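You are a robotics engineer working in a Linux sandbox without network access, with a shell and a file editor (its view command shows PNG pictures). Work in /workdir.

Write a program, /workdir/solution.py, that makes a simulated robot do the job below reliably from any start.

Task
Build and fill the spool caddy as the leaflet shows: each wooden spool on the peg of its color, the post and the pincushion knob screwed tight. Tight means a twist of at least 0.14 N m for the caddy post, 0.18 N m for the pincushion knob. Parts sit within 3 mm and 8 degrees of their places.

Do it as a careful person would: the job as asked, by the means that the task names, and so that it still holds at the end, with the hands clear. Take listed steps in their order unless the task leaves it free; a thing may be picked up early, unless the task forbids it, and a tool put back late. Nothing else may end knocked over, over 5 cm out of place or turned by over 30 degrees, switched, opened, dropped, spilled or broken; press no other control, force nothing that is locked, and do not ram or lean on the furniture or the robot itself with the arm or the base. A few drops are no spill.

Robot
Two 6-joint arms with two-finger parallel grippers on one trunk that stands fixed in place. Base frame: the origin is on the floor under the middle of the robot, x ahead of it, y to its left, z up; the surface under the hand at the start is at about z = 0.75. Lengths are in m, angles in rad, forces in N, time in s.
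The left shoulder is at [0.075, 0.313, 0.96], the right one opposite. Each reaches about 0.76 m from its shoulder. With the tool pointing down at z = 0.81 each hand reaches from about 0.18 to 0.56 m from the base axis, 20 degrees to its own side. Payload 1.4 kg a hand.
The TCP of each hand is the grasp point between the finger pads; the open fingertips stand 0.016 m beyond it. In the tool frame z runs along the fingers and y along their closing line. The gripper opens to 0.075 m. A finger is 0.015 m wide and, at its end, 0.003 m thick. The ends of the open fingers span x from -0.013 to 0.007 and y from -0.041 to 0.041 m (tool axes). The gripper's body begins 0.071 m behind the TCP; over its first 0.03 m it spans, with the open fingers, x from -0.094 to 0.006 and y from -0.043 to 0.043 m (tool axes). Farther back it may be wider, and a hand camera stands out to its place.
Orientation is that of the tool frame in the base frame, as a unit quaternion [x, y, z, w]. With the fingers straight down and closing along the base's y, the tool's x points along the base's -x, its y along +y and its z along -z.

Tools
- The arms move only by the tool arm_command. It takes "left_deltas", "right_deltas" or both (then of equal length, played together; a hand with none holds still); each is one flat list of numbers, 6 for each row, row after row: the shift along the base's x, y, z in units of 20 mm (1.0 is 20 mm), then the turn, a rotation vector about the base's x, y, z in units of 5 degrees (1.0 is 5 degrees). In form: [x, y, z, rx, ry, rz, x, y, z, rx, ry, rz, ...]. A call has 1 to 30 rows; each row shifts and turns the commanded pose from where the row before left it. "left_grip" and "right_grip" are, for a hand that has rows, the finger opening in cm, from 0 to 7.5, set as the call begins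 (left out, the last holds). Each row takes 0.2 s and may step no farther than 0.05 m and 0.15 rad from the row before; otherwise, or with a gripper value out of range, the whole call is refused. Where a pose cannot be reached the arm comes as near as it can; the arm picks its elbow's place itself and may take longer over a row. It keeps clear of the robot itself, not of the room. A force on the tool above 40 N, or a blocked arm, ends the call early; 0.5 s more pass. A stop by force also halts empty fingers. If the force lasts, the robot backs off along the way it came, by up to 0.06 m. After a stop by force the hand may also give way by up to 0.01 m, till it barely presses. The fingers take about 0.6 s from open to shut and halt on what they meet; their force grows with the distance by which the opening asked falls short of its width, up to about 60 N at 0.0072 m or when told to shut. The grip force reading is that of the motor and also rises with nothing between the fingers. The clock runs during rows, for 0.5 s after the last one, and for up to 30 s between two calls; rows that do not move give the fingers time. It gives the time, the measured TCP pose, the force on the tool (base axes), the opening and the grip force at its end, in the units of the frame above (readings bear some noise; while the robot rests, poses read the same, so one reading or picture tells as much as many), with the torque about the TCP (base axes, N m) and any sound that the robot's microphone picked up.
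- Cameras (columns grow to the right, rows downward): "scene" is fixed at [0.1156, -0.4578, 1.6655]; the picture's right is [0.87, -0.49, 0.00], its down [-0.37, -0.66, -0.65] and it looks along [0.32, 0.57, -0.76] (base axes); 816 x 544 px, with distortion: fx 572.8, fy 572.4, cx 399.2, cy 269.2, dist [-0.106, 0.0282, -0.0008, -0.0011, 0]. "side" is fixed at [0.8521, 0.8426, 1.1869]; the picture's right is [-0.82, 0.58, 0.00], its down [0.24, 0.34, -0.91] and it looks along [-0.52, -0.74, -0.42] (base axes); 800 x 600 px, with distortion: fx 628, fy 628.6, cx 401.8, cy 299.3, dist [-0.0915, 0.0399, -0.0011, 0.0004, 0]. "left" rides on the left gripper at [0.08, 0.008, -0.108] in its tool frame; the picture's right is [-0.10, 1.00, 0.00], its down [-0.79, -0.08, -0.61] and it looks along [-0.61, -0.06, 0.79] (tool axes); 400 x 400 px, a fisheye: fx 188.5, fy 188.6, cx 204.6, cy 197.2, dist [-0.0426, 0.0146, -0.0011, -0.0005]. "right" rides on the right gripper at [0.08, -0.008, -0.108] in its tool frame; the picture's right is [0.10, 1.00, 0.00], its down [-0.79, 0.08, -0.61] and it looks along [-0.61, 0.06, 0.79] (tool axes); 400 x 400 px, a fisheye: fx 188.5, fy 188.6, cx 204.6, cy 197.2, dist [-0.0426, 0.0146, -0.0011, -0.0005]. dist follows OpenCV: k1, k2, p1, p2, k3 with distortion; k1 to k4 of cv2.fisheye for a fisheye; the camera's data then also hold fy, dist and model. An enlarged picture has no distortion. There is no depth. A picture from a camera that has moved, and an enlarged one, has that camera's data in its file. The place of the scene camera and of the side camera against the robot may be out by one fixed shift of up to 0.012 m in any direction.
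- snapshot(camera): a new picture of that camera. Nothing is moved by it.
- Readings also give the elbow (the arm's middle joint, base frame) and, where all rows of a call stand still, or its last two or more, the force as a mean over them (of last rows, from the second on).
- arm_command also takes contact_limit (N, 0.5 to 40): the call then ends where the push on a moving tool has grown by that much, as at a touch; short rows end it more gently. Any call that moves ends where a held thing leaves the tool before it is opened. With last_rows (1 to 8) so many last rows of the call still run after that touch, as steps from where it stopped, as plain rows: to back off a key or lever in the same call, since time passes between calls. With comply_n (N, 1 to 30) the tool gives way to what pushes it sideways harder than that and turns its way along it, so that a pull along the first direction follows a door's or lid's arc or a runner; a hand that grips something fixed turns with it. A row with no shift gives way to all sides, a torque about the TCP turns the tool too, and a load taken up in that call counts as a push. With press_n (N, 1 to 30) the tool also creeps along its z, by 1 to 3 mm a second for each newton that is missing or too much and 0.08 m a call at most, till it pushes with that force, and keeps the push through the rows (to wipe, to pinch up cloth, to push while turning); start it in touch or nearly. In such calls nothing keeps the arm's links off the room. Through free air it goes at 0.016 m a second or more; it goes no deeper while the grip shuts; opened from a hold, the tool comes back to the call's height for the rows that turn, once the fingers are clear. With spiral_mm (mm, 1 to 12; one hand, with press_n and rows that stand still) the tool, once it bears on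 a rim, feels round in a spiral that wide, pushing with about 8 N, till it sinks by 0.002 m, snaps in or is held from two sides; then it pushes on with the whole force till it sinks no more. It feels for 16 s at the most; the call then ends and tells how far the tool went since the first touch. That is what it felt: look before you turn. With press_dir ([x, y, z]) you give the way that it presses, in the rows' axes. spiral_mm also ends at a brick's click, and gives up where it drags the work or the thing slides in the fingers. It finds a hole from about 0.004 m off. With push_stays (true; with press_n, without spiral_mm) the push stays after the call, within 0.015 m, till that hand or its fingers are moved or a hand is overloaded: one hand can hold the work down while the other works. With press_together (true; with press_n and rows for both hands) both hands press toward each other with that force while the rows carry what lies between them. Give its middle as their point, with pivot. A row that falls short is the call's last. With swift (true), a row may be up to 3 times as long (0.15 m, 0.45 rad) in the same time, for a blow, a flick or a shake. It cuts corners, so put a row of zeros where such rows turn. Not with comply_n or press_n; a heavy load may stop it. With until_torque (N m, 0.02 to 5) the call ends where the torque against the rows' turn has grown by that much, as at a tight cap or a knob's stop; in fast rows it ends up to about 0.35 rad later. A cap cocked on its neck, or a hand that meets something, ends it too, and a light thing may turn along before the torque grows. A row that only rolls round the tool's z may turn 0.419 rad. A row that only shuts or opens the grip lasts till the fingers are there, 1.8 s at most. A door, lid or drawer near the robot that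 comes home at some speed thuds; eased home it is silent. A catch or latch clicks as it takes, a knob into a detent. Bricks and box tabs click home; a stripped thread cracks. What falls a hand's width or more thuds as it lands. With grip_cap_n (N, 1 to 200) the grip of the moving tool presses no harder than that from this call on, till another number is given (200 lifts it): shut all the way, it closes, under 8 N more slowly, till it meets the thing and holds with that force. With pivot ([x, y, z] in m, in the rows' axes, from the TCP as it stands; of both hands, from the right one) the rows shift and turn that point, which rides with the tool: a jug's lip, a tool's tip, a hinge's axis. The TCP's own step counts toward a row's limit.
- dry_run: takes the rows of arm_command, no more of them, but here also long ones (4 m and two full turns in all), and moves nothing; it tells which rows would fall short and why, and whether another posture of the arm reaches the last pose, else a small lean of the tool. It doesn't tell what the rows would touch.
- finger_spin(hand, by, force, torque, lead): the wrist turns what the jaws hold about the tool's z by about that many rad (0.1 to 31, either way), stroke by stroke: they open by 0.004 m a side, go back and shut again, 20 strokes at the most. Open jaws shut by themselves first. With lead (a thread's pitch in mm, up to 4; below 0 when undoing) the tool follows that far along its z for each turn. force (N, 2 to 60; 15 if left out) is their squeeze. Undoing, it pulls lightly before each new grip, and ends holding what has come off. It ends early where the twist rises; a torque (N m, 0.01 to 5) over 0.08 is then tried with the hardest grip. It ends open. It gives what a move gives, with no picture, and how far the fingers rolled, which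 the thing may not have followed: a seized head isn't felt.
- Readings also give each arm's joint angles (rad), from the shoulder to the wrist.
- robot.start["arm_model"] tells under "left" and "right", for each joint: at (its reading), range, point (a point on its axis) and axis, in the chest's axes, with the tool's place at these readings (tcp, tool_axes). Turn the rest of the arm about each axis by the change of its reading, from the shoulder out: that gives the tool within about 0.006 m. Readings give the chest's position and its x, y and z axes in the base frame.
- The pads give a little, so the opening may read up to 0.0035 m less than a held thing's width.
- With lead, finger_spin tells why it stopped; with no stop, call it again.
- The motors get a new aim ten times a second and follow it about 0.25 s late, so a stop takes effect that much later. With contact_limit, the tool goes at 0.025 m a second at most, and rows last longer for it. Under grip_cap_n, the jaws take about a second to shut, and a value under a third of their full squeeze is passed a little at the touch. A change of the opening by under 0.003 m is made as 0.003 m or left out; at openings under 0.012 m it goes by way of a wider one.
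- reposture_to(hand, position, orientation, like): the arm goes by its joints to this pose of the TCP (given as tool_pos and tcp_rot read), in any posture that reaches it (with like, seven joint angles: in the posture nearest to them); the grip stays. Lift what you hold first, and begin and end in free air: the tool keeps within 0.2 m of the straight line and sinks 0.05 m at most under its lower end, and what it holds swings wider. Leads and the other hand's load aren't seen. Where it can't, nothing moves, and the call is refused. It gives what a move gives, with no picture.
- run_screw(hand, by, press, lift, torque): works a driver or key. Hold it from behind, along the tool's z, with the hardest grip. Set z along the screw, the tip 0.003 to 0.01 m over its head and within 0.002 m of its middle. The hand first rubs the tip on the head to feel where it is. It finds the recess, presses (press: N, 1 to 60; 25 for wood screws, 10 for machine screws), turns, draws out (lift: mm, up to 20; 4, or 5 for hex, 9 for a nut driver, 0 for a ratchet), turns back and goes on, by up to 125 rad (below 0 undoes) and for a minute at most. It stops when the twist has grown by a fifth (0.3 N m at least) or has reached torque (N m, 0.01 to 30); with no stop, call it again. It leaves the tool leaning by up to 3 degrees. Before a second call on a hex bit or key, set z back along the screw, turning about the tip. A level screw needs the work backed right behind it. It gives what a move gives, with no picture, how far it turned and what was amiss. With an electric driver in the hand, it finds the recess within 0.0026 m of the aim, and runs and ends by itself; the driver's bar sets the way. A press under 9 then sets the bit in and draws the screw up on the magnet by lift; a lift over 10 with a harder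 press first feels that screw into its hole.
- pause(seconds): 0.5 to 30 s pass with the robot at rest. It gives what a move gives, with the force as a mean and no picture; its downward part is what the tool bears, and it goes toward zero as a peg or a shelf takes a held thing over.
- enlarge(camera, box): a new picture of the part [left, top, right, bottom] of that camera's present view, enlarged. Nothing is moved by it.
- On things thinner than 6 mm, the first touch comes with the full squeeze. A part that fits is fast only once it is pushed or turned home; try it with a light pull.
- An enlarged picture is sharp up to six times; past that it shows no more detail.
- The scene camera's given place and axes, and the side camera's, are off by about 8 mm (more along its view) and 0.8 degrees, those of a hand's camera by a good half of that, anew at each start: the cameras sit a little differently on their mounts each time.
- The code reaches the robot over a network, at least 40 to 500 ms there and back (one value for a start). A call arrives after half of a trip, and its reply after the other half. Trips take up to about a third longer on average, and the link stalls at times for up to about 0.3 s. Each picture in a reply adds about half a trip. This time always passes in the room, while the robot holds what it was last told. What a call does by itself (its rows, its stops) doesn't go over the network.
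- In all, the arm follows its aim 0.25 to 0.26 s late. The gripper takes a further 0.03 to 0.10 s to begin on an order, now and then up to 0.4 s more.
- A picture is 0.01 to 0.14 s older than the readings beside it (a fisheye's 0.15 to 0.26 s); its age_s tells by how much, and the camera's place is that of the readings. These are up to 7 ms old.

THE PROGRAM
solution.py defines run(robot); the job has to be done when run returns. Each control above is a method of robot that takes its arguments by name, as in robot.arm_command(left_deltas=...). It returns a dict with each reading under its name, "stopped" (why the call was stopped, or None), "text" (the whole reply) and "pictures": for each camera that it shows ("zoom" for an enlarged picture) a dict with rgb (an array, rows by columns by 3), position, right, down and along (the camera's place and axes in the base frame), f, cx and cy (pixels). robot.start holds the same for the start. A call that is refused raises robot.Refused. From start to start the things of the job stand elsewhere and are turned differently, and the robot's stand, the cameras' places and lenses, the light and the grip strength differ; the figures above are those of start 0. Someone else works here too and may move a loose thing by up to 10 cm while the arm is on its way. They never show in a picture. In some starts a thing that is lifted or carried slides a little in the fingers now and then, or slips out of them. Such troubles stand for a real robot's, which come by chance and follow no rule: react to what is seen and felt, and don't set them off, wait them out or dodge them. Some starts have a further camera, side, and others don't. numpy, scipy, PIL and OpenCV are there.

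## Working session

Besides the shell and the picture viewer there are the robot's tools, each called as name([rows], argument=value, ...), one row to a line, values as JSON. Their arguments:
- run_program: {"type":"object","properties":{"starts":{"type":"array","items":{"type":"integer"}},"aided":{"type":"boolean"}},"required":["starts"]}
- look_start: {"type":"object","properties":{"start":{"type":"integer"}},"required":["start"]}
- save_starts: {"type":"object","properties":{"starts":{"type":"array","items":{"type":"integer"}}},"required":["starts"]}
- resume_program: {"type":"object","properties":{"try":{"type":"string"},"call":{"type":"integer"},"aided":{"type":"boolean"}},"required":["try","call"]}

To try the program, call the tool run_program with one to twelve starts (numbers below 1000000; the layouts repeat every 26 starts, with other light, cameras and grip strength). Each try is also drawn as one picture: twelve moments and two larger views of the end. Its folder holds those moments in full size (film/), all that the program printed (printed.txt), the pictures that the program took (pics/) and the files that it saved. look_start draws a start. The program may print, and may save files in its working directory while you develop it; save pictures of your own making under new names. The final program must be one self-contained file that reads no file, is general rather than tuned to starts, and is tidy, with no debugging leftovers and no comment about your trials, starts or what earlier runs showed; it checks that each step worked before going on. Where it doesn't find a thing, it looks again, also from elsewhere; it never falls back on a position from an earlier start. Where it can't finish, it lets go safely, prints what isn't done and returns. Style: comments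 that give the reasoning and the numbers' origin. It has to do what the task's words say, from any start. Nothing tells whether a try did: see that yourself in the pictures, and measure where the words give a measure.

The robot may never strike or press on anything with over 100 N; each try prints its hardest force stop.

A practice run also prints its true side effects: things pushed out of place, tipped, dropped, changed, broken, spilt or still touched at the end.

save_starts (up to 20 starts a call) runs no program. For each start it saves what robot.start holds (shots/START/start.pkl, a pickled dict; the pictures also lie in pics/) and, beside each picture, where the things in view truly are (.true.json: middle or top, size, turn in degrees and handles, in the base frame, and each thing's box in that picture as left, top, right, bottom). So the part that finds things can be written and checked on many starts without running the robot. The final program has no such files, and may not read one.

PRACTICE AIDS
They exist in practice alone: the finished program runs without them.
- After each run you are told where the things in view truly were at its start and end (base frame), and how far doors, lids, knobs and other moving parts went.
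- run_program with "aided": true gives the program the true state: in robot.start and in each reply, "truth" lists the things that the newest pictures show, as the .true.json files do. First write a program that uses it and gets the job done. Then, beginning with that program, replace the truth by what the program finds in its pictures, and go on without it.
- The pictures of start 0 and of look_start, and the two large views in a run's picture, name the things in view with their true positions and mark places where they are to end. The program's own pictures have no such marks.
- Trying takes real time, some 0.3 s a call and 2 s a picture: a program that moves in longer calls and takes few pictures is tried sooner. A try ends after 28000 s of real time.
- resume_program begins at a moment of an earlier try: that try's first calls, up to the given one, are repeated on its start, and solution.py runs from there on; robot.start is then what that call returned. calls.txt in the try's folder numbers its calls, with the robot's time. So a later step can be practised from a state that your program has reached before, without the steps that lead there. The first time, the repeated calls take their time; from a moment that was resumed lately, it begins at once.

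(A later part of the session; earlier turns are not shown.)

```bash
cd /workdir && cat src/60_planning.py
```

```text
# ---------------------------------------------------------------------------------------------
# Planning: many hand poses are tried in thought, and the least strained and cramped one is taken.
# Costs are in points: about 1 for a plain move, above 4 for an awkward one, inf for none.
# ---------------------------------------------------------------------------------------------

HOVER = 0.045       # the hand looks from this high above a grasp: the fingertips clear a spool's top
LET_GO = 0.009      # how much wider than a part the fingers open to leave it
HEADINGS = np.arange(0, 360, 10) * DEG

# How the hand may lean at a grip point, and the cost of each. The flatter it lies, the farther it reaches, but
# the less its pads pass a part's middle: 5 mm at 60 degrees. A shorter grip squirts the part out, so it aims deeper.
PITCHES = np.r_[np.arange(-45, 46, 5), np.arange(48, 67, 2)] * DEG
LEANS = shift(x=1.5 * MM * (PITCHES > 44 * DEG)) @ tool_facing(0, PITCHES) @ inverse(PAD)
LEAN_COSTS = 3 * np.maximum(PITCHES - 50 * DEG, 0)


@dataclass
class Grasp:
    arm: Arm
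    tool: np.ndarray
    held: np.ndarray        # the part's pose in the tool frame
    width: float
    opening: float
    cost: float

    @property
    def foot(self):
        """Where the held part's foot is now, going by the readings."""
        return (self.arm.tool @ self.held)[:3, 3]


@dataclass
class Step:
    """Carry a part to goal, which is a seat's pose or a free spot; or first turn the caddy clockwise by spin."""
    part: Thing
    grasp: Grasp
    goal: np.ndarray
    cost: float
    seat: Seat = None
    spin: float = 0.0


def ways_to_take(kind, T):
    """Families of grasps with level fingers: (tools, the part's poses once gripped, widths, costs, girth)."""
    shape, middle, tilt, leaning = kind.shape, kind.shape.middle(T), tilt_of(T), heading_of(T[:3, 2])
    heights, widths, costs = np.array(kind.grips).T * [[MM], [MM], [1]]
    girth, grips, leans = kind.girth * MM, np.arange(len(heights)), np.arange(len(LEANS))
    if tilt < 15 * DEG:
        grip, heading, lean = grid(grips, HEADINGS, leans)
        turned = shape.placed(middle, heading)
        yield (turned @ shift(z=heights[grip]) @ LEANS[lean], T if kind is TIER_KIND else turned,
               widths[grip], costs[grip] + LEAN_COSTS[lean], girth)
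        return
    flat = abs(tilt - np.pi / 2) < 12 * DEG
    grip, end, back, lean = grid(grips, [0, 1][:1 + kind.either_end], [0, np.pi], leans)
    lying = shape.placed(middle, leaning + np.pi * end, np.where(end, np.pi - tilt, tilt))
    points = (lying @ shift(z=heights[grip]))[:, :3, 3]
    # A part may be taken askew: it swings into line as the fingers close. One that leans on something may topple then.
    for skew in np.array([0, -15, 15, -30, 30, -45, 45]) * DEG:
        yield (pose(position=points) @ turn(2, leaning + back + skew) @ LEANS[lean], about(points, turn(2, skew)) @ lying, widths[grip],
               costs[grip] + LEAN_COSTS[lean] + (3 if flat else 6) * abs(skew), girth / np.cos(skew) + min(shape.height, 0.03) * abs(np.tan(skew)))
    if flat and kind.either_end:
        # It may also be taken by its two ends.
        side, skew, lean = grid([-np.pi / 2, np.pi / 2], np.array([0, -15, 15]) * DEG, leans)
        yield (pose(position=middle + 0.002 * UP) @ turn(2, leaning + side + skew) @ LEANS[lean], about(middle, turn(2, skew)) @ T,
               shape.height + 0 * side, 0.5 + LEAN_COSTS[lean] + 3 * abs(skew), shape.height + 0.2 * girth)


class Planner:
    def __init__(self, world, arms):
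        self.world, self.arms = world, arms
        self.dice, self.whim = np.random.default_rng(0), 0.0        # after a failure, whim brings other grasps up
        self.barred = []        # tool poses at which a grasp has failed
        self.slack = 0.0        # the hand's balls are generous; where nothing else works they may overlap things by this much

    def solids(self, arm, *without):
        """The world's solids and the other hand, at home; the robot keeps its hands well apart."""
        other = next(other for other in self.arms if other is not arm)
        return self.world.solids(*without) + [(other.true(other.home) @ shift(-0.02, 0, -0.11), (0.13, 0.15))]

    def strain(self, arm, tools):
        """Cost of the postures. Near a joint's end or with a twisted wrist the arm is least exact."""
        costs = np.full(len(tools), np.inf)
        near = np.nonzero(arm.margin(joints_for(tools, arm.mount)) > -0.15)[0]
        q = arm.solve(tools[near])
        margin = np.minimum(arm.margin(q), arm.margin(arm.solve(shift(z=HOVER) @ tools[near])))
        costs[near] = np.where(margin > 0.02, 1.5 * np.clip(1 - margin / 0.25, 0, 1) ** 2 + np.abs(q[:, 4:]) @ [0.4, 0.15], np.inf)
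        return costs

    def cramp(self, tools, opening, solids, own=(), slack=0.0):
        """Cost of coming straight down to these poses: each solid nearer than 9 mm counts; own only bar the way."""
        rises = np.array([0, 0.012, 0.026, HOVER])
        poses = (shift(z=rises)[:, None] @ tools).reshape(-1, 4, 4)
        gap = gaps(poses, hand_balls(opening), [*own, *solids], 9 * MM).reshape(len(rises), len(tools), -1).min(0)
        ground = np.array([len(half) == 3 and T[2, 2] > 0.99 for T, half in solids])
        costs = (1 - gap[:, len(own):] / (9 * MM)) ** 2 @ np.where(ground, 0.3, 2.5)
        gap[:, len(own):] += self.slack + slack
        return np.where(gap.min(1) > 0.5 * MM, costs, np.inf)

    def blindness(self, arm, tools, points, solids):
        """Cost of the camera's view of these points: how many stretches of the sight line are barred."""
        eyes = (tools @ arm.camera)[:, :3, 3]
        line = eyes[:, None] + np.linspace(0.2, 0.85, 8)[:, None] * (points - eyes)[:, None]
        return 1.5 * np.any([distances(line, solid).min(1) < 2 * MM for solid in solids], 0)

    def grasps(self, part, T):
        """For each arm and each way that the part can sit in its hand, the best grasp at T."""
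        best = {}
        for arm in self.arms:
            solids, own = self.solids(arm, part), solids_of(part.kind, T)
            for tools, gripped, widths, liking, girth in ways_to_take(part.kind, T):
                helds, costs = inverse(tools) @ gripped, self.strain(arm, tools) + liking + self.whim * self.dice.random(len(tools))
                for failed in self.barred:
                    costs += 2.0 * ((length((tools - failed)[:, :3, 3]) < 0.02) & (length((tools - failed)[:, :3, 2]) < 25 * DEG))
                able = np.nonzero(costs < np.inf)[0]
                if not len(able):
                    continue
                # The fingers flare toward the palm, where they could catch a neighbour as they shut.
                shut = gaps(tools[able], finger_balls(widths.min()), [solid for solid in solids if len(solid[1]) == 2], MM).min(1)
                costs[able] += np.where(shut + self.slack > 0, 0, np.inf)
                costs[able] += 0.5 * self.blindness(arm, shift(z=HOVER) @ tools[able], part.kind.shape.middle(T), solids)
                # The hand comes down within 2 mm; less room than 7 mm a side is a last resort.
                for room, dislike in ((0.014, 0.0), (0.007, 1.5)):
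                    opening = min(girth + room, WIDEST)
                    for i, cost in zip(able, costs[able] + dislike + self.cramp(tools[able], opening, solids, own)):
                        key = arm, np.round(helds[i] * 300).astype(int).tobytes()
                        if cost < (best[key].cost if key in best else np.inf):
                            best[key] = Grasp(arm, tools[i], helds[i], widths[i], opening, cost)
        return list(best.values())

    def adjusted(self, part, grasp, before):
        """The grasp, planned for the part at before, moved along to where it now is; None if that will not do."""
        if part.T is None:
            return None
        arm, middle, axis = grasp.arm, part.kind.shape.middle(before), part.T[:3, 2]
        axis = -axis if part.kind.either_end and axis @ before[:3, 2] < 0 else axis
        swing = (wrap(yaw_of(part.T) - yaw_of(before), np.pi / 2) if part.kind is TIER_KIND
                 else heading_of(axis) - heading_of(before[:3, 2]) if tilt_of(before) > 15 * DEG else 0.0)
        tools = (pose(position=part.middle) @ turn(2, swing) @ pose(position=-middle) @ grasp.tool)[None]
        cost = self.strain(arm, tools) + self.cramp(tools, grasp.opening, self.solids(arm, part), solids_of(part.kind, part.T), MM)
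        alike = length(part.middle - middle) < 0.012 and axis @ before[:3, 2] > np.cos(10 * DEG)
        return replace(grasp, tool=tools[0], cost=0.0) if alike and cost[0] < grasp.cost + 1.5 else None

    def carrying(self, part, grasps, goal, seat=None, yaws=HEADINGS, slack=0.0):
        """The best step that sets the part down at goal, turned about the vertical by one of yaws; or None."""
        yaws = np.arange(4) * np.pi / 2 if seat and part.kind is TIER_KIND else np.array(yaws)
        goals, best = about(part.kind.shape.middle(goal), turn(2, yaws)) @ goal, None
        for arm in self.arms:
            own = [grasp for grasp in grasps if grasp.arm is arm]
            if not own:
                continue
            which, yaw = grid(np.arange(len(own)), np.arange(len(yaws)))
            tools = goals[yaw] @ inverse(np.array([grasp.held for grasp in own]))[which]
            costs = self.strain(arm, tools) + np.array([grasp.cost for grasp in own])[which] + self.whim * self.dice.random(len(tools))
            if seat:
                # At a pitch near 40 degrees the camera has the best view of part and peg; past 52 it sees the host edge on.
                pitch = np.arctan2(-tools[:, 2, 0], -tools[:, 2, 2])
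                costs += 1.2 * np.abs(pitch - 40 * DEG) + 8 * np.maximum(pitch - 52 * DEG, 0)
                # A nearly straight arm cannot be jogged finely toward or away from its shoulder.
                costs += 6 * np.clip(1 - (arm.solve(tools)[:, 2] - JOINT_LOW[2]) / 0.4, 0, 1) ** 2
            solids, order = self.solids(arm, part), np.argsort(costs)
            for batch in np.array_split(order, len(order) // 100 + 1):
                batch = batch[costs[batch] < (best.cost if best else np.inf)]
                if not len(batch):
                    break
                opening = max(own[k].width for k in which[batch]) + LET_GO
                totals = costs[batch] + self.cramp(tools[batch], opening, solids, slack=slack)
                if seat:
                    lift = (seat.peg + 0.004) * UP
                    totals += self.blindness(arm, pose(position=lift) @ tools[batch], goal[:3, 3] + lift, solids)
                if totals.min() < (best.cost if best else np.inf):
                    i = batch[totals.argmin()]
                    best = Step(part, own[which[i]], goals[yaw[i]], totals.min(), seat)
        return best

    def seating(self, part, grasps, limit):
        """The step that seats the part for less than limit, if need be after a turn of the caddy; or None."""
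        world = self.world
        base, seats = world.base.T, world.free_seats(part)
        turnable = world.post.tight and length(seats[0].T[:2, 3]) > 0 and grasps
        for spin in np.arange(0, 360 if turnable else 1, 45) * DEG:
            world.follow(world.base, base @ turn(2, -spin))
            steps = [self.carrying(part, grasps, seat.pose, seat) for seat in seats]
            world.follow(world.base, base)
            step = min(filter(None, steps), key=lambda step: step.cost, default=None)
            if step and step.cost < limit:
                step.spin = spin
                return step
        return None

    def spots(self, part, heading=0.0, tilt=0.0):
        """Poses at which a part turned like this can rest on flat, free ground, nearest to the base first."""
        world, shape = self.world, part.kind.shape
        points = np.stack(grid(np.arange(0.24, 0.7, 0.04), np.arange(-0.48, 0.6, 0.04), [TABLE]), -1)
        points = points[np.argsort(length(points - world.base.T[:3, 3]))]
        body = carry(shape.placed(np.zeros(3), heading, tilt), shape.rims)
        outlines = points[:, None] + body * [1, 1, 0] + 0.008 * unit(body * [1, 1, 0])
        ground = world.ground(outlines)
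        room = np.min([distances(outlines + 0.024 * UP, solid).min(1) for solid in world.solids(part) if len(solid[1]) == 2], 0)
        # The leaflet stands about 0.45 m from the front edge of a table of 1.2 by 0.75 m, square to it and in its middle.
        back, aside, _ = np.moveaxis(carry(inverse(world.leaflet), outlines), -1, 0)
        free = (back > -0.46) & (np.abs(aside) < 0.48) & ((back < -0.02) | (np.abs(aside) > 0.24))
        fit = free.all(1) & (np.ptp(ground, axis=1) == 0) & (room > 0.022)
        points[:, 2] = ground[:, 0] - body[:, 2].min()
        return shape.placed(points[fit], heading, tilt)

    def staging(self, part, grasps, goals, onward, yaws=HEADINGS):
        """The best step to one of the first few resting poses that will do, counting the cost that onward finds from there."""
        steps = filter(None, (self.carrying(part, grasps, goal, yaws=yaws) for goal in goals))
        rated = (replace(step, cost=step.cost + onward(step.goal)) for step in islice(steps, 30))
        return min(islice((step for step in rated if step.cost < np.inf), 5), key=lambda step: step.cost, default=None)

    def seating_cost(self, part, T, limit):
        step = self.seating(part, self.grasps(part, T), limit)
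        return step.cost + step.spin if step else np.inf

    def fetching(self, part, grasps, limit):
        """For a part that lies beyond a grasp that stands it up: the step that lays it down better."""
        def onward(T):
            middle = part.kind.shape.middle(T)
            raising = self.carrying(part, self.grasps(part, T), shift(*middle[:2], self.world.ground(middle)))
            return min(self.seating_cost(part, T, limit), raising.cost + 3 if raising else np.inf)

        goals = np.concatenate([self.spots(part, heading, np.pi / 2) for heading in HEADINGS[::3]])
        # Close to an arm the hand can lean back as well as forward. Chance mixes places and headings.
        away = np.min([length((goals[:, :3, 3] - arm.mount)[:, :2]) for arm in self.arms], 0)
        return self.staging(part, grasps, goals[np.argsort(away + 0.2 * self.dice.random(len(goals)))], onward, [0.0])

    def next_step(self, part, limit):
        """The next step toward the part's seat: straight there, or by way of a spot where it is taken anew."""
        grasps = self.grasps(part, part.T)
        for limit in (limit, 2 * limit, np.inf) if grasps else ():
            good = [grasp for grasp in grasps if grasp.cost < limit]
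            step = (self.seating(part, good, limit)
                    or self.staging(part, good, self.spots(part), lambda T: self.seating_cost(part, T, limit))
                    or tilt_of(part.T) > 15 * DEG and self.fetching(part, good, limit))
            if step:
                return step
        return None

    def aside(self, part, grasps, clear_of):
        """The step that just sets the part down on a free spot away from clear_of, standing if it can; or None."""
        for tilt in 0.0, np.pi / 2:
            goals = self.spots(part, tilt=tilt)
            step = self.staging(part, grasps, goals[length(goals[:, :3, 3] - clear_of) > 0.15], lambda T: 0.0)
            if step:
                return step
        return None

    def clearing(self, part):
        """The step that takes away a loose part which keeps the hand from this one; or None."""
        others = [(other, other.T) for other in self.world.loose(part.middle, 0.22) if other is not part]
        culprit = None
        for other, _ in others[:4]:
            other.T = None
            if self.next_step(part, 8):
                culprit = other
                break
        for other, T in others:
            other.T = T
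        return culprit and self.aside(culprit, self.grasps(culprit, culprit.T), part.middle)

    def stands(self, arm, count):
        """Joint settings, as unlike as can be, from which the hand's camera sees the base; the nearest first."""
        middle = self.world.base.T[:3, 3] + 0.02 * UP
        heading, pitch, distance, high, wide = self.dice.uniform(
            [-100 * DEG, -30 * DEG, 0.26, 0.1, -0.3], [100 * DEG, 45 * DEG, 0.48, 0.5, 0.3], (4000, 5)).T
        cameras = tool_facing(heading_of(middle - arm.mount) + heading, pitch) @ arm.camera
        sight = (cameras[:, :3, :3] @ unit(np.c_[wide, -high, np.ones_like(wide)])[..., None])[..., 0]
        q = arm.solve(pose(cameras[:, :3, :3], middle - distance[:, None] * sight) @ inverse(arm.camera))
        q = q[(arm.margin(q) > 0.05) & (np.abs(q[:, 4:]) < [0.9, 1.5]).all(1)]
        # An arm that is not yet calibrated may be 3 cm off, and parts that are not yet found may stand 12 cm tall.
        tools, solids = arm.true(q), self.solids(arm, self.world.base) + [(shift(z=TABLE), (2.0, 2.0, 0.085))]
        q = q[(gaps(tools, hand_balls(WIDEST), solids, 0.06).min(1) == 0.06) & (self.blindness(arm, tools, middle, solids[:-1]) == 0)]
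        if len(q) < count:
            raise Trouble(f'the {arm.name} hand has no room to look round')
        chosen = [q[np.abs(q - q.mean(0)).sum(1).argmin()]]
        while len(chosen) < count:
            chosen.append(q[length((q[:, None] - chosen) * [2, 1.5, 1.5, 1, 1, 0.5]).min(1).argmax()])
        ordered = [arm.goal]
        while chosen:
            ordered.append(chosen.pop(int(np.abs(chosen - ordered[-1]).max(1).argmin())))
        return ordered[1:]

    def turning(self, part):
        """The best grasp for turning a seated part clockwise, and how far one stroke from it can go."""
        kind, best = part.kind, (np.inf, None, 0.0)
        for arm in self.arms:
            for (height, width, cost), pitch in product(np.array(kind.grips) * [MM, MM, 1], np.arange(30, 56, 5) * DEG):
                tools = pose(position=part.T[:3, 3] + height * UP) @ tool_facing(HEADINGS, pitch) @ inverse(PAD)
                costs = self.strain(arm, tools) + cost
                able, opening = costs < np.inf, kind.girth * MM + 0.018
                if able.any():
                    costs[able] += self.cramp(tools[able], opening, self.solids(arm, part), solids_of(kind, part.T))
                for count in range(3, 12):
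                    strokes = np.array([np.roll(costs, k) for k in range(count + 1)])
                    # Long strokes save time; the thickest grip passes on the most torque.
                    totals = strokes.max(0) + 22 / count - 300 * width
                    i = totals.argmin()
                    if totals[i] < best[0]:
                        best = totals[i], Grasp(arm, tools[i], inverse(tools[i]) @ part.T, width, opening, totals[i]), count * 10 * DEG
        if best[1] is None:
            raise Trouble(f'no hand can turn the {kind.name}')
        return best[1:]

    def route(self, arm, T, load=None, floor=None):
        """Goals that take the hand, and its load (part, pose in the hand), up, across and down to T."""
        balls = np.r_[hand_balls(arm.opening), finger_balls(arm.grip)]
        solids = self.solids(arm, *load[:1]) if load else self.solids(arm)
        if load:
            balls = np.r_[balls, balls_of(load[0].kind, load[1])]
        if floor:
            solids.append((shift(z=floor - 0.5), (2.0, 2.0, 0.5)))
        ends, best = np.array([arm.true(arm.goal), T]), (np.inf, None)
        for hump, rise, pull in product([0, 0.2, 0.4], [0, 0.03, 0.06, 0.1, 0.15, 0.22], [0, 0.06, 0.15]):
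            detour = 4 * (rise + pull) + 3 * hump
            if detour > best[0]:
                continue
            # Both ends are raised above the lower one's level, and drawn in toward the shoulder.
            lifts = np.maximum(ends[:, 2, 3].min() + rise - ends[:, 2, 3], 0)
            tops = pose(position=lifts[:, None] * UP - pull * unit((ends[:, :3, 3] - arm.mount) * [1, 1, 0])) @ ends
            up, down = arm.line(tops[0], 0.12), arm.line(T, 0.12, tops[1])
            # In between, the shoulder may lift by hump (rad), which asks nothing of a wrist that is at its end.
            across = arm.sweep(arm.solve(tops[1]), up[-1])
            across[:, 1] -= hump * np.sin(np.linspace(0, np.pi, len(across) + 1)[1:])
            goals = np.r_[up, across, down]
            if arm.margin(goals).min() < min(arm.margin(arm.goal), 0) - 0.03:
                continue
            # The arm trails and cuts corners by up to 15 mm. Only at the very ends is it as exact as planned.
            poses = arm.true(np.linspace(np.r_[[arm.goal], goals[:-1]], goals, 3, axis=1)[:, 1:].reshape(-1, 6))
            wanted = np.minimum(0.6 * length(between(poses[:, None], ends) * np.repeat([1, 0.1], 3)).min(1) - 2 * MM, 0.025)
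            short = np.maximum(wanted[:, None] - gaps(poses, balls, solids, 0.025), 0).max(0)
            cost = ((short / 0.012) ** 2).sum() + detour
            if cost < best[0]:
                best = cost, goals, short.max()
        if best[1] is None or best[2] > 0.025:
            raise Trouble(f'the {arm.name} hand has no clear way')
        return best[1]
```

```bash
cd /workdir && cat src/65_lookout.py
```

```text
# ---------------------------------------------------------------------------------------------
# Keeping the world up to date: the first survey, searching, and checking on what is known.
# ---------------------------------------------------------------------------------------------

# The parts are laid out within 0.46 m of the base and may be moved by 0.1 m; what looks like one farther
# off is other people's. The table within the arms' reach is searched in patches, each enlarged on its own.
SCATTER, REACH = 0.58, 0.79
PATCHES, PATCH_HALF = np.stack(grid([0.33, 0.63], [0.0, -0.3, 0.3, -0.58, 0.58], [TABLE]), -1), 0.18


class Lookout:
    def __init__(self, rig, world, planner):
        self.rig, self.world, self.planner = rig, world, planner
        self.mirages = []       # (kind, place) of sightings that did not hold up from close by

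    def go(self, arm, q, load=None, grip=None, floor=None):
        """Brings the arm exactly to the joints q by a clear way."""
        arm.grip = arm.grip if grip is None else grip
        self.rig.arrive(arm, q, self.planner.route(arm, arm.true(q + LEAD_IN), load, floor), grip=grip)

    def park(self, *arms, floor=None):
        for arm in arms:
            if np.abs(arm.goal - arm.home).max() > 0.02:
                self.rig.move(arm, self.planner.route(arm, arm.true(arm.home), floor=floor))

    def screened(self, view, point):
        """The view with the leaflet masked, if that stands between the camera and this point."""
        leaflet = self.world.leaflet
        if leaflet is not None and carry(inverse(leaflet @ SHEET), np.array([view.eye, point]))[:, 2].prod() < 0:
            view.cover(carry(leaflet @ SHEET, SQUARE * (SHEET_HALF + [0.008, 0.008, 0])))
        return view

    def look(self, name, points):
        return self.screened(self.rig.look(name, points), points.mean(0))

    def in_sight(self, name, points, others=()):
        """The share of these points that a camera would show, told without taking a picture."""
        view = self.screened(self.rig.masked(name, self.rig.lenses[name], points.mean(0)), points.mean(0))
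        return (view.shows(view.project(points)) & ~in_front(view.eye, points, others)).mean()

    # The first survey.

    def survey(self):
        rig, world = self.rig, self.world
        for arm in rig.arms:
            rig.regain(arm)
        self.park(*rig.arms)
        self.spot_base()
        self.overview()
        rough = world.base.T
        sightings = [self.watch_base(arm) for arm in rig.arms]
        for name in rig.fixed:
            view, fit = self.sight_base(name)
            if fit and length(view.project(carry(fit.T, BASE.rims)) - view.project(carry(rough, BASE.rims))).mean() > 2 * MM * view.scale(rough[:3, 3]):
                raise Trouble('the base was moved while the arms took their bearings from it')
        world.base.T = on_table(calibrate(rig.arms, sightings, rough))
        rig.fixed = {name: world.base.T @ inverse(rough) @ T for name, T in rig.fixed.items()}
        self.overview()
        self.search()

    def sight_base(self, name):
        base = self.world.base.T[:3, 3]
        view = self.look(name, ball(base, 0.125))
        return view, find_base(view, base, 0.07)

    def spot_base(self):
        """Finds the base roughly, anywhere on the table."""
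        middle = np.array([0.5, 0.0, TABLE])
        for name in self.rig.cameras:
            self.world.base.T = ring_of_colours(self.rig.look(name, ball(middle, 0.42)), middle, 0.42, TABLE + 0.02)
            if self.world.base.T is not None:
                view, fit = self.sight_base(name)
                if fit:
                    self.world.base.T = on_table(lowered(fit.T, view.eye, fit.T[2, 3] - TABLE))
                    return
        raise Trouble('the caddy base is not to be seen')

    def overview(self):
        """Sets the cameras right by the base, and finds the leaflet and the boards."""
        world, base, views = self.world, self.world.base.T, []
        world.leaflet = None
        for name in self.rig.cameras:
            _, fit = self.sight_base(name)
            if fit:
                views.append(self.rig.look(name, ball(base[:3, 3] + 0.05 * UP, 0.42)))
                views[-1].T = base @ inverse(fit.T) @ views[-1].T
                if name in self.rig.fixed:
                    self.rig.fixed[name] = views[-1].T
        world.leaflet = find_leaflet(views, base) if views else None
        if world.leaflet is None:
            raise Trouble('the leaflet, which the arms have to miss, is not to be made out')
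        for view in views:
            view.cover(carry(world.leaflet, LEAFLET.outlines[0]))
        world.boards = find_boards(views, base)

    def watch_base(self, arm):
        """Sightings of the base from nine stands; on the way the camera is shown the fingers."""
        sightings, fingers = [], []
        for i, q in enumerate(self.planner.stands(arm, 9)):
            self.go(arm, q, grip={1: 0.06, 3: 0.02, 5: 0.04}.get(i, WIDEST), floor=TABLE + 0.115)
            if arm.grip < WIDEST:
                points = np.vstack([*both_fingers(FINGER + 0.004 * UP, arm.opening + 0.024), ball(0.017 * UP, 0.022)])
                view = View(self.rig.enlarge(arm.name, arm.camera_read, points), arm.camera_read)
                fingers.append((view, Outline(*both_fingers(FINGER, arm.opening))))
            view, fit = self.sight_base(arm.name)
            if fit:
                # Beyond the picture's own doubt the joints scatter by about half a millimetre.
                spread = np.linalg.inv(fit.information) + np.linalg.inv(doubt(0.5 * MM, 0.002))
                sightings.append((arm.now, inverse(view.T) @ fit.T, np.linalg.cholesky(np.linalg.inv(spread)).T))
        self.park(arm, floor=TABLE + 0.115)
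        if len(sightings) < 5:
            raise Trouble(f'the {arm.name} camera does not see the base')
        place_camera(arm, fingers)
        return sightings

    # Loose parts.

    def search(self, names=None, thorough=False):
        """Looks for all parts whose place is not known; a thorough search begins with the top of the caddy."""
        world, doubtful = self.world, []
        tops = ((world.base, 0.02), (world.base, 0.06), (world.tier, 0.007)) if thorough else ()
        patches = [(host, host.T[:3, 3] + top * UP, host.kind.shape.radius) for host, top in tops if host.T is not None]
        patches += [(None, centre, PATCH_HALF) for centre in PATCHES]
        for name in names or self.rig.cameras:
            kinds, tried = dict.fromkeys(part.kind for part in world.parts if part.T is None), []
            found = [sighting for patch in patches if kinds for sighting in self.scan(name, kinds, *patch)]
            for _, kind, place, host in sorted(found, key=lambda sighting: (sighting[3] is None, -sighting[0])):
                eye = self.rig.camera(name)[:3, 3]
                known = in_front(eye, lowered(pose(position=place), eye, 0.017)[None, :3, 3], world.shapes(host))[0]
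                if known or not world.missing(kind) or any(other is kind and length(spot - place) < 0.015 for other, spot in tried):
                    continue
                tried.append((kind, place))
                view = self.look(name, ball(place, 1.4 * kind.shape.span + 0.02))
                fit = recognise(view, kind, place, 0.012 + 0.4 * kind.shape.span, world.shapes())
                if fit:
                    # A fit to a scrap of a part, or to a few pixels, proves little.
                    shown = self.in_sight(name, carry(fit.T, kind.shape.rims), world.shapes())
                    rating, T = fit.support * min(1, shown / 0.7, fit.seen / 35) - kind.support, world.settled(kind, fit.T, view.eye)
                    if rating > SURE:
                        world.missing(kind).T = T
                    else:
                        doubtful.append((rating, kind, T))
        # Weak fits count only where no camera has found anything better.
        for rating, kind, T in sorted(doubtful, key=lambda sighting: -sighting[0]):
            middle = kind.shape.middle(T)
            mirage = any(other is kind and length(spot - middle) < 0.03 for other, spot in self.mirages)
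            if rating > -0.1 and world.missing(kind) and not mirage and not world.loose(middle, 0.015):
                world.missing(kind).T = T

    def forget(self, part):
        """Takes in that a part is not where it seemed to be."""
        self.mirages.append((part.kind, part.middle))
        part.T = None

    def scan(self, name, kinds, host, centre, half):
        """Sightings on one patch of the table, or of a host's top: (clearness, kind, place, host)."""
        points = centre + half * np.stack(grid([-1, 0, 1], [-1, 0, 1], [0]), -1)
        if self.in_sight(name, points) < 0.2:
            return []
        view = self.look(name, points)
        # The leaflet's pictures would pass for parts; but real ones may lean on its lowest 5 cm.
        view.cover(carry(self.world.leaflet @ SHEET @ shift(x=0.025), SHEET_CORNERS * [5 / 6, 1, 1]))
        for thing in self.world.things(host):
            if thing.middle[2] > centre[2]:
                view.cover(carry(thing.T, thing.kind.shape.rims))
        return [(clearness, kind, place, host) for kind in kinds for clearness, place in sightings(view, kind, centre, half)
                if length(place - self.world.base.middle) < SCATTER and place[0] > 0.17
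                and min(length((place - arm.mount)[:2]) for arm in self.rig.arms) < REACH]

    def hunt(self, part):
        """Searches till the part is found: from home, then from stands all round the base."""
        self.park(*self.rig.arms)
        self.search(thorough=True)
        for arm in self.rig.arms:
            for q in self.planner.stands(arm, 4) if part.T is None else ():
                if part.T is None:
                    self.go(arm, q, floor=TABLE + 0.115)
                    self.search([arm.name], thorough=True)
            self.park(arm)
        if part.T is None:
            self.mirages.clear()
            raise Trouble(f'the {part.kind.name} is not to be found')

    def confirm(self, part, names):
        """Measures a part anew with the first of these cameras that shows it. False if it has gone."""
        kind, others, missed = part.kind, self.world.shapes(part), False
        for name in names:
            if self.in_sight(name, carry(part.T, kind.shape.rims), others) < 0.6:
                continue
            view = self.look(name, kind.shape.around(part.T, 0.025))
            fit = refit(view, kind, part.T, 0.006 if part.seat else 0.012, others)
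            if not part.seat and not (fit and fit.support > kind.support + 0.15):
                # It may be nearer or farther off than was thought, and so of another size in the picture, or have tumbled.
                T, _ = slide(view, kind.shape, part.T, 0.015, others)
                fit = best_fit(fit, refit(view, kind, lowered(T, view.eye, (T - part.T)[2, 3]), 0.006, others),
                               recognise(view, kind, part.middle, 0.025, others))
            if fit:
                # A camera that is far off does not improve on what is known, unless the part has moved.
                T = self.world.settled(kind, fit.T, view.eye)
                if not part.seat and (length(part.middle - view.eye) < 0.35 or length(kind.shape.middle(T) - part.middle) > 0.008):
                    part.T = T
                return True
            missed = True
        return not missed

    def review(self, parts, names):
        """Checks on these loose parts, which someone may have moved, and looks for any that have gone."""
        gone = [part for part in parts if not self.confirm(part, names)]
        for part in gone:
            self.forget(part)
        if gone:
            self.search()

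    # The caddy, and parts on their way to it.

    def locate_caddy(self, names, turned=0.0):
        """Measures the caddy anew; it may have been turned clockwise by up to so much, or moved by someone."""
        world, shape = self.world, self.world.caddy()
        for radius, yaws in (0.015, np.arange(12, -13 - turned / DEG, -4)), (0.13, np.arange(0, 360, 8)):
            for name in sorted(names, key=lambda name: radius > 0.1 and name not in self.rig.fixed):
                base = world.base.T
                if self.in_sight(name, carry(base, BASE.rims)) < 0.4:
                    continue
                view = self.look(name, np.r_[ball(base[:3, 3], 0.09 + radius), base[None, :3, 3] + shape.height * UP])
                for reach, turns in (radius, yaws), (0.012, np.arange(-6, 7, 3)):
                    base, _ = max((slide(view, shape, base @ turn(2, yaw * DEG), reach) for yaw in turns), key=lambda trial: trial[1])
                    base = lowered(base, view.eye, base[2, 3] - TABLE)
                fit = Fit([(view, shape)], base, doubt(0.005, (0.012, 0.012, 0.05)))
                if fit.support > 0.4 and coloured(view, shape, fit.T, PEG_COLOURS[:-1]):
                    world.follow(world.base, fit.T)
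                    return
        raise Trouble('the caddy is not to be made out')

    def in_hand(self, arm, part, held):
        """The pose in the tool frame of a part that should be at held."""
        T, others = arm.tool @ held, self.world.shapes(part)
        if arm.holding and in_front(self.rig.camera(arm.name)[:3, 3], carry(T, part.kind.shape.rims), others).mean() > 0.3:
            return held     # something is in the way, so the fingers' word has to do
        fit = arm.holding and refit_held(self.look(arm.name, part.kind.shape.around(T, 0.012)), part.kind, T, arm.tool, others)
        if not fit:
            raise Trouble(f'the {part.kind.name} is not to be seen in the hand')
        return inverse(arm.tool) @ fit.T

    def gauge(self, arm, part, seat, held=None):
        """The part's pose measured against its host, and its pose in the hand if it is held; None if it is not there.

        Part and host are seen in the same pictures, so the arm's errors drop out. The hand's camera is
        weak on distance; cameras that look from other sides make up for that.
        """
        world, host, kind = self.world, seat.host, part.kind
        shape = TIER_WITH_STUD if host is world.tier else BASE_WITH_POST if world.post.tight else BASE
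        others = world.shapes(part, host, world.post if world.post.tight else None)
        T = part.T if held is None else arm.tool @ held
        points = np.r_[kind.shape.around(T, 0.008), ball(seat.pose[:3, 3] + seat.peg * UP, 0.045), ball(host.T[:3, 3], 0.045)]
        view = self.look(arm.name, points)
        T = part.T if held is None else arm.tool @ held
        correction = register(view, shape, host.T, 0.012, others + [(kind.shape, T)])
        if correction is None:
            raise Trouble(f'the {host.kind.name} is not where it was')
        tool, around = correction @ arm.tool, others + [(shape, host.T)]
        fit = refit(view, kind, part.T, 4 * MM, around, HAND_SHADE) if held is None else refit_held(view, kind, tool @ held, tool, around)
        if not fit:
            return None, None
        sights = [(view, kind.shape)]
        for name in self.rig.cameras_from(arm)[1:]:
            if self.in_sight(name, carry(fit.T, kind.shape.rims), others) > 0.3 and self.in_sight(name, carry(host.T, shape.rims)) > 0.3:
                view = self.look(name, np.r_[points, host.kind.shape.around(host.T, 0.0)])
                if register(view, shape, host.T, 0.008, others + [(kind.shape, fit.T)]) is not None:
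                    sights.append((view, kind.shape))
        T = Fit(sights, fit.T, doubt(0.003, 0.06), around, reaches=(4, 3, 2, 2)).T
        relative = inverse(host.T) @ T
        world.follow(host, inverse(correction) @ host.T)
        return host.T @ relative, inverse(tool) @ T
```

```bash
cd /workdir && cat src/70_job.py
```

```text
# ---------------------------------------------------------------------------------------------
# The job.
# ---------------------------------------------------------------------------------------------

SQUEEZE = 0.009     # asking for this much less than a part's width gives the full grip
GAP = 0.007         # a part is lined up this far above the tip of its peg
ENTERED = 0.004     # a part whose foot reads this far below the tip is on; on the chamfer it reads 3 mm at most
PITCH = 0.001       # of both threads
# How closely a correction has to meet the wanted shift (m) and turn (rad): tilt matters less than place.
EXACT = np.array([1e-4, 1e-4, 1e-4, 0.01, 0.01, 0.01])


def misplacement(part, T, target):
    """The step from the part's pose T to target. Only the tier's yaw counts, and that by quarter turns."""
    yaw = wrap(yaw_of(target) - yaw_of(T), np.pi / 2) if part.kind is TIER_KIND else 0.0
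    return np.r_[target[:3, 3] - T[:3, 3], np.cross(T[:3, 2], UP)[:2], yaw]


class Job:
    def __init__(self, robot):
        self.rig, self.world = Rig(robot), World()
        self.planner = Planner(self.world, self.rig.arms)
        self.lookout = Lookout(self.rig, self.world, self.planner)
        self.surveyed = False
        self.anchor = None      # where the caddy is to stay
        self.carried = None     # the step whose part is in a hand
        self.upset = False      # whether something went wrong and has not been cleared up

    # Small moves.

    def hover(self, grasp):
        self.lookout.park(*(arm for arm in self.rig.arms if arm is not grasp.arm))
        self.lookout.go(grasp.arm, grasp.arm.solve(shift(z=HOVER) @ grasp.tool), grip=grasp.opening)

    def descend(self, arm, tool):
        q = arm.solve(tool)
        self.rig.arrive(arm, q, arm.line(arm.true(q + LEAD_IN), 0.06))

    def rise(self, arm, by=HOVER, speed=0.06):
        self.rig.move(arm, arm.line(shift(z=by) @ arm.true(arm.goal), speed))

    def let_go(self, grasp):
        self.carried = None
        self.rig.move(grasp.arm, grip=grasp.width + LET_GO)
        self.rise(grasp.arm)

    # Taking a part and putting it somewhere.

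    def take(self, step):
        """Picks the step's part up. False if a close look shows that the step has to be planned anew."""
        part, arm, before = step.part, step.grasp.arm, step.part.T
        self.hover(step.grasp)
        self.lookout.review(self.world.loose(part.middle, 0.22), self.rig.cameras_from(arm))
        step.grasp = grasp = self.planner.adjusted(part, step.grasp, before)
        if not grasp:
            return False
        self.descend(arm, grasp.tool)
        if (arm.tool - grasp.tool)[2, 3] > 0.005:
            raise Trouble(f'the hand does not get down to the {part.kind.name}')
        self.rig.move(arm, grip=grasp.width - SQUEEZE)
        if not arm.holding:
            self.lookout.forget(part)
            raise Trouble(f'the fingers missed the {part.kind.name}')
        # Along the pads the part sits off by as much as the hand did; across them it was centred.
        grasp.held = pose(position=(inverse(arm.tool) @ grasp.tool)[:3, 3] * [1, 0, 1]) @ grasp.held
        self.carried = step
        self.rise(arm)
        grasp.held = self.lookout.in_hand(arm, part, grasp.held)
        return True

    def bring(self, step):
        """Carries the part to just above its goal. It may slide on the way, and the plan then follows."""
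        part, grasp, arm = step.part, step.grasp, step.grasp.arm
        yaws = HEADINGS if tilt_of(step.goal) < 15 * DEG else np.array([0, -10, 10]) * DEG
        for _ in range(3):
            plan = self.planner.carrying(part, [grasp], step.goal, step.seat, yaws, slack=0.003)
            if not plan:
                break
            above = pose(position=step.seat.aside + (step.seat.peg + 0.014) * UP if step.seat else 0.03 * UP) @ plan.goal
            self.lookout.go(arm, arm.solve(above @ inverse(grasp.held)), (part, grasp.held))
            planned, grasp.held = grasp.held, self.lookout.in_hand(arm, part, grasp.held)
            if length((planned - grasp.held)[:3, 3]) < 0.005 and length((planned - grasp.held)[:3, 2]) < 6 * DEG:
                step.goal = plan.goal
                return
        raise Trouble(f'the {part.kind.name} sits badly in the hand')

    def set_down(self, step):
        """Sets the part on the ground, aiming a millimetre low so that it does not drop."""
        self.descend(step.grasp.arm, shift(z=-MM) @ step.goal @ inverse(step.grasp.held))
        step.part.T = step.goal
        self.let_go(step.grasp)

    def line_up(self, step):
        """Brings the part roughly over its peg. Gives its pose on the peg's tip, by this arm's own reckoning."""
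        part, seat, grasp, arm = step.part, step.seat, step.grasp, step.grasp.arm
        exact = EXACT * [1, 1, 1, 1, 1, 1 if part.kind is TIER_KIND else 100]
        for tries in range(7):
            T, held = self.lookout.gauge(arm, part, seat, grasp.held) if arm.holding else (None, None)
            if T is None:
                raise Trouble(f'the {part.kind.name} is not to be seen in the hand')
            grasp.held, move, slant = held, misplacement(part, T, shift(z=seat.peg) @ seat.pose), arm.slant(grasp.foot)
            top, miss, tilt = nudged(arm.tool @ held, move), length(move[:3] - move[2] * slant), length(move[3:])
            if length(move[:3]) > 0.04 or tilt > 15 * DEG:
                break
            if miss > 0.012 or tilt > (1.5 + tries / 3) * DEG:
                move[:3] += GAP * slant + seat.aside
                self.rig.arrive(arm, arm.now + arm.share(grasp.foot, move, exact))
            elif miss > (2.5 + tries / 2) * MM:
                self.aim(grasp, top)
            else:
                return top
        raise Trouble(f'the {part.kind.name} cannot be lined up with its peg')

    def aim(self, grasp, target):
        """Brings the held part to 4 mm over the pose target, such that the shoulder alone would sink it there.

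        Whole moves scatter by 2 mm, but a bore finds its peg only from 1.5 mm off. So single joints are
        jogged till the readings show the aim right.
        """
        arm, upright = grasp.arm, target @ inverse(grasp.held)
        effect, slant = arm.motion(arm.now, grasp.foot), arm.slant(grasp.foot)
        tilting = 0.012     # a degree of tilt is as bad as 0.2 mm of miss
        rates = np.c_[(effect[:, :3] - effect[:, 2:3] * slant)[:, :2], tilting * effect[:, 3:5]]
        for tries in range(7):
            off = grasp.foot - target[:3, 3]
            miss = (off - off[2] * slant)[:2]
            change = arm.trim(np.r_[miss, tilting * between(upright, arm.tool)[3:5]], rates) * (length(miss) > (0.4 + 0.1 * tries) * MM)
            excess = off[2] + change @ effect[:, 2] - 4 * MM
            change[1] = -excess / effect[1, 2] * (abs(excess) > 2 * MM)
            if not change.any():
                break
            self.rig.jog(arm, change, 1 + int(abs(excess) / 0.008))

    def sink(self, grasp, target, farther):
        """Aims, then lets the shoulder sink the held part to the pose target and so much farther."""
        self.aim(grasp, target)
        by = grasp.foot[2] - target[2, 3] + farther
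        self.rig.jog(grasp.arm, -by * np.eye(6)[1] / grasp.arm.motion(grasp.arm.now, grasp.foot)[1, 2], 2)

    def enter(self, grasp, top):
        """Threads the part onto the peg, on whose tip it has the pose top, and tells whether it went on."""
        self.sink(grasp, top, 0.005)
        for force in 3.5, 5.0:
            if top[2, 3] - grasp.foot[2] < ENTERED:
                self.rig.wiggle(grasp.arm, grasp.foot, force)
        return top[2, 3] - grasp.foot[2] > ENTERED

    def thread_on(self, step):
        """Gets the part onto the tip of its peg. Gives the tool's pose for the part pushed home."""
        part, seat, grasp, arm = step.part, step.seat, step.grasp, step.grasp.arm
        # The foot swings toward the shoulder as it sinks, so it is aimed a little beyond the peg. That is
        # also the way in which the cameras are least sure, so later tries aim farther and nearer.
        for beyond in np.array([0.6, 0.6, 1.8, -0.6, 0.6]) * MM:
            top = self.line_up(step)
            if self.enter(grasp, pose(position=beyond * unit((top[:3, 3] - arm.mount) * [1, 1, 0])) @ top):
                return shift(z=part.thread - seat.peg - MM) @ top @ inverse(grasp.held)
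            above = pose(position=GAP * arm.slant(grasp.foot) + seat.aside) @ top
            self.rig.arrive(arm, arm.solve(above @ inverse(grasp.held)), arm.line(shift(z=GAP) @ arm.tool))
        raise Trouble(f'the {part.kind.name} does not go onto its peg')

    def put_on(self, step):
        part, seat, grasp, arm = step.part, step.seat, step.grasp, step.grasp.arm
        if part.kind is THIMBLE_KIND:
            # Its mouth is three times as wide as its pin, so nothing but the aim puts it in its place.
            self.sink(grasp, shift(z=-seat.peg) @ self.line_up(step), 0.002)
            part.seat, part.T = seat, seat.pose
        else:
            home = self.thread_on(step)
            # Whatever happens now, the part stays: pulled off, it may jam and take the caddy along.
            self.carried, part.seat, part.T = None, seat, shift(z=part.thread) @ seat.pose
            self.rig.move(arm, arm.line(home, 0.03))
            if (arm.tool - home)[2, 3] > 4 * MM:
                self.rig.wiggle(arm, grasp.foot, 3.5)
        self.let_go(grasp)
        self.inspect(arm, part)

    def inspect(self, arm, part):
        """Makes sure that a part which was let go sits on its seat."""
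        seat = part.seat
        T, _ = self.lookout.gauge(arm, part, seat)
        if T is None:
            self.lookout.park(arm)
            sits = self.lookout.confirm(part, self.rig.cameras)
        else:
            # A part that is this near is round its peg; only the wide thimble has room to be off its place there.
            off = misplacement(part, T, shift(z=part.thread) @ seat.pose)
            sits = length(off[:3]) < (2.5 if part.kind is THIMBLE_KIND else 5) * MM and length(off[3:]) < 6 * DEG
        if not sits:
            part.seat, part.T = None, T
            raise Trouble(f'the {part.kind.name} does not sit right')
        part.T = seat.pose if T is None else seat.pose @ turn(2, -off[5])

    # Turning, clockwise only: that is what tightens, so turning the caddy undoes nothing.

    def reach_for(self, part):
        """Puts the open fingers round a seated part. Gives the grasp and how far a stroke from it can go."""
        for _ in range(3):
            (grasp, sweep), before = self.planner.turning(part), part.middle
            self.hover(grasp)
            self.lookout.locate_caddy(self.rig.cameras_from(grasp.arm))
            if length(part.middle - before) < 0.008:
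                if self.anchor is None or length((part.middle - self.anchor)[:2]) > 0.045:      # so far only someone else moves it
                    self.anchor = part.middle
                grasp.tool = pose(position=part.middle - before) @ grasp.tool
                self.descend(grasp.arm, grasp.tool)
                return grasp, sweep
        raise Trouble('the caddy does not stay in one place')

    def stroke(self, grasp, angle, press=0.0):
        """Grips, turns, lets go and comes back. Gives how far the caddy turned along."""
        arm, base = grasp.arm, self.world.base
        off = (base.T - grasp.tool @ PAD)[:3, 3] * [1, 1, 0]
        if length(off) > 0.02:
            raise Trouble('the caddy has shifted')
        if length(off) > 0.003:
            grasp.tool = pose(position=off) @ grasp.tool
            self.rig.move(arm, arm.line(grasp.tool))
        centre, shares = (grasp.tool @ PAD)[:3, 3], np.linspace(0, 1, int(angle / 0.11) + 2)
        arc = about(centre, turn(2, -angle * shares)) @ grasp.tool
        # The hand's arc is not quite round and drags the caddy by some 5 mm. So each stroke draws it back toward its place.
        draw = (self.anchor - centre) * [1, 1, 0]
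        forth = arm.solve(pose(position=shares[:, None] * unit(draw) * min(length(draw), 0.01)) @ arc)
        self.rig.move(arm, grip=grasp.width - SQUEEZE, settle=1)
        if not arm.holding:
            raise Trouble('the fingers missed what they were to turn')
        self.rig.move(arm, [*(arm.pushing(q, centre, -press * UP) for q in (forth[0], *forth, forth[-1])), forth[-1]], settle=0)
        moved = pose(position=((arm.tool @ PAD)[:3, 3] - centre) * [1, 1, 0])
        grasp.tool = moved @ grasp.tool
        self.rig.move(arm, grip=grasp.opening, settle=1)
        self.rig.move(arm, arm.solve(moved @ arc[::-1]), settle=1)
        yaw = yaw_of(base.T)
        self.lookout.locate_caddy(self.rig.cameras_from(arm), angle)
        return wrap(yaw - yaw_of(base.T))

    def screw(self, part):
        """Turns the part until the whole caddy turns with it, though it is pressed onto the table."""
        grasp, sweep = self.reach_for(part)
        needed = 2 * np.pi * part.thread / PITCH
        for turned in np.arange(0, 2 * needed, sweep):
            if self.stroke(grasp, sweep, part.press) > 25 * DEG:
                break
            # Long past the thread's length it is the fingers that slip, at about 0.3 N m or more. If the caddy
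            # follows them once it is not pressed, that shows that the thread is home.
            if turned > 1.35 * needed and self.stroke(grasp, sweep) > 25 * DEG:
                self.stroke(grasp, sweep, part.press)
                break
        else:
            raise Trouble(f'the {part.kind.name} does not get tight')
        self.rise(grasp.arm)
        T, _ = self.lookout.gauge(grasp.arm, part, part.seat)
        if T is not None and (T - part.seat.pose)[2, 3] > 1.5 * MM:
            raise Trouble(f'the {part.kind.name} binds before it is down')
        part.tight = True

    def turn_caddy(self, angle):
        grasp, sweep = self.reach_for(self.world.knob if self.world.knob.tight else self.world.post)
        while angle > 8 * DEG:
            # The hand's give and the slip of the pads lose about 4 degrees a stroke.
            turned = self.stroke(grasp, min(angle + 4 * DEG, sweep))
            if turned < 3 * DEG:
                raise Trouble('the caddy does not turn')
            angle -= turned
        self.rise(grasp.arm)

    # The whole.

    def install(self, part):
        """Takes a part to its seat in as many steps as that needs."""
        for steps in range(8):
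            if part.seat:
                return part.done or self.screw(part)
            if part.T is None:
                self.lookout.hunt(part)
            # With each step taken, a more awkward move is accepted rather than yet another step.
            step = self.planner.next_step(part, 4 + steps) or self.planner.slack and self.planner.clearing(part)
            if not step:
                raise Trouble(f'no hand can get at the {part.kind.name}')
            if step.spin:
                self.turn_caddy(step.spin)
                continue
            self.planner.barred.append(step.grasp.tool)     # where it stays if something goes wrong
            if self.take(step):
                self.bring(step)
                self.put_on(step) if step.seat else self.set_down(step)
            self.planner.barred.pop()
        raise Trouble(f'the {part.kind.name} does not get any nearer to its seat')

    def unload(self):
        """Sets down what a hand still holds after a mishap: on a free spot, or else where it was taken."""
        step, grasp, arm = self.carried, self.carried.grasp, self.carried.grasp.arm
        self.rig.move(arm)
        if not arm.holding:
            step.part.T, self.carried = None, None
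            return
        self.rise(arm, 0.035)
        with suppress(Trouble):
            self.lookout.locate_caddy(self.rig.cameras)
            grasp.held = self.lookout.in_hand(arm, step.part, grasp.held)
        self.carried = self.planner.aside(step.part, [grasp], self.world.base.middle) or Step(step.part, grasp, grasp.tool @ grasp.held, 0.0)
        self.lookout.go(arm, arm.solve(shift(z=0.03) @ self.carried.goal @ inverse(grasp.held)), (step.part, grasp.held))
        self.set_down(self.carried)

    def recover(self):
        """Gets the hands empty and clear, and takes stock."""
        if self.carried:
            self.unload()
        for arm in self.rig.arms:
            if arm.tool[2, 3] < TABLE + 0.2:
                if arm.holding:
                    self.rig.move(arm, grip=arm.opening + 0.004 + LET_GO)
                self.rise(arm)
        self.lookout.park(*self.rig.arms)
        if self.surveyed:
            self.lookout.locate_caddy(self.rig.cameras, np.pi / 2)
            self.lookout.review(self.world.loose(self.world.base.middle, np.inf), self.rig.cameras)
        self.upset = False

    def persist(self, task, *arguments, attempts=8):
        """Tries a task till it works, clearing up in between and planning a little differently each time."""
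        for attempt in range(attempts):
            self.planner.whim, self.planner.slack = 0.4 * min(attempt, 4), 0.002 * min(attempt, 4)
            try:
                if self.upset:
                    self.recover()
                task(*arguments)
                return True
            except Trouble as trouble:
                print(f'Setback: {trouble}.')
                self.upset = True
        return False

    def turn_back(self, yaw):
        """Turns the caddy on till it faces as it did."""
        angle = (yaw_of(self.world.base.T) - yaw) % (2 * np.pi)
        if abs(wrap(angle)) > 20 * DEG:
            self.turn_caddy(angle)

    def run(self):
        world = self.world
        self.surveyed = self.persist(self.lookout.survey, attempts=3)
        if self.surveyed:
            yaw = yaw_of(world.base.T)
            # A second round makes up for what went wrong in the first, or was upset later.
            for _ in range(2):
                for part in world.parts:
                    if not part.done and world.ready_for(part):
                        self.persist(self.install, part)
                if world.knob.tight:
                    self.persist(self.turn_back, yaw)
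                self.persist(self.check, attempts=2)
                if all(part.done for part in world.parts):
                    break
        undone = [part.kind.name for part in world.parts if not part.done]
        print('Not done: ' + ', '.join(undone) + '.' if undone else 'The caddy is built and filled.')

    def check(self):
        """With the hands clear, makes sure that all that only sits on its peg is still there."""
        self.recover()
        for part in self.world.parts:
            if part.seat and not part.thread and part is not self.world.tier and not self.lookout.confirm(part, self.rig.cameras):
                part.seat, part.T = None, None


def run(robot):
    Job(robot).run()
```

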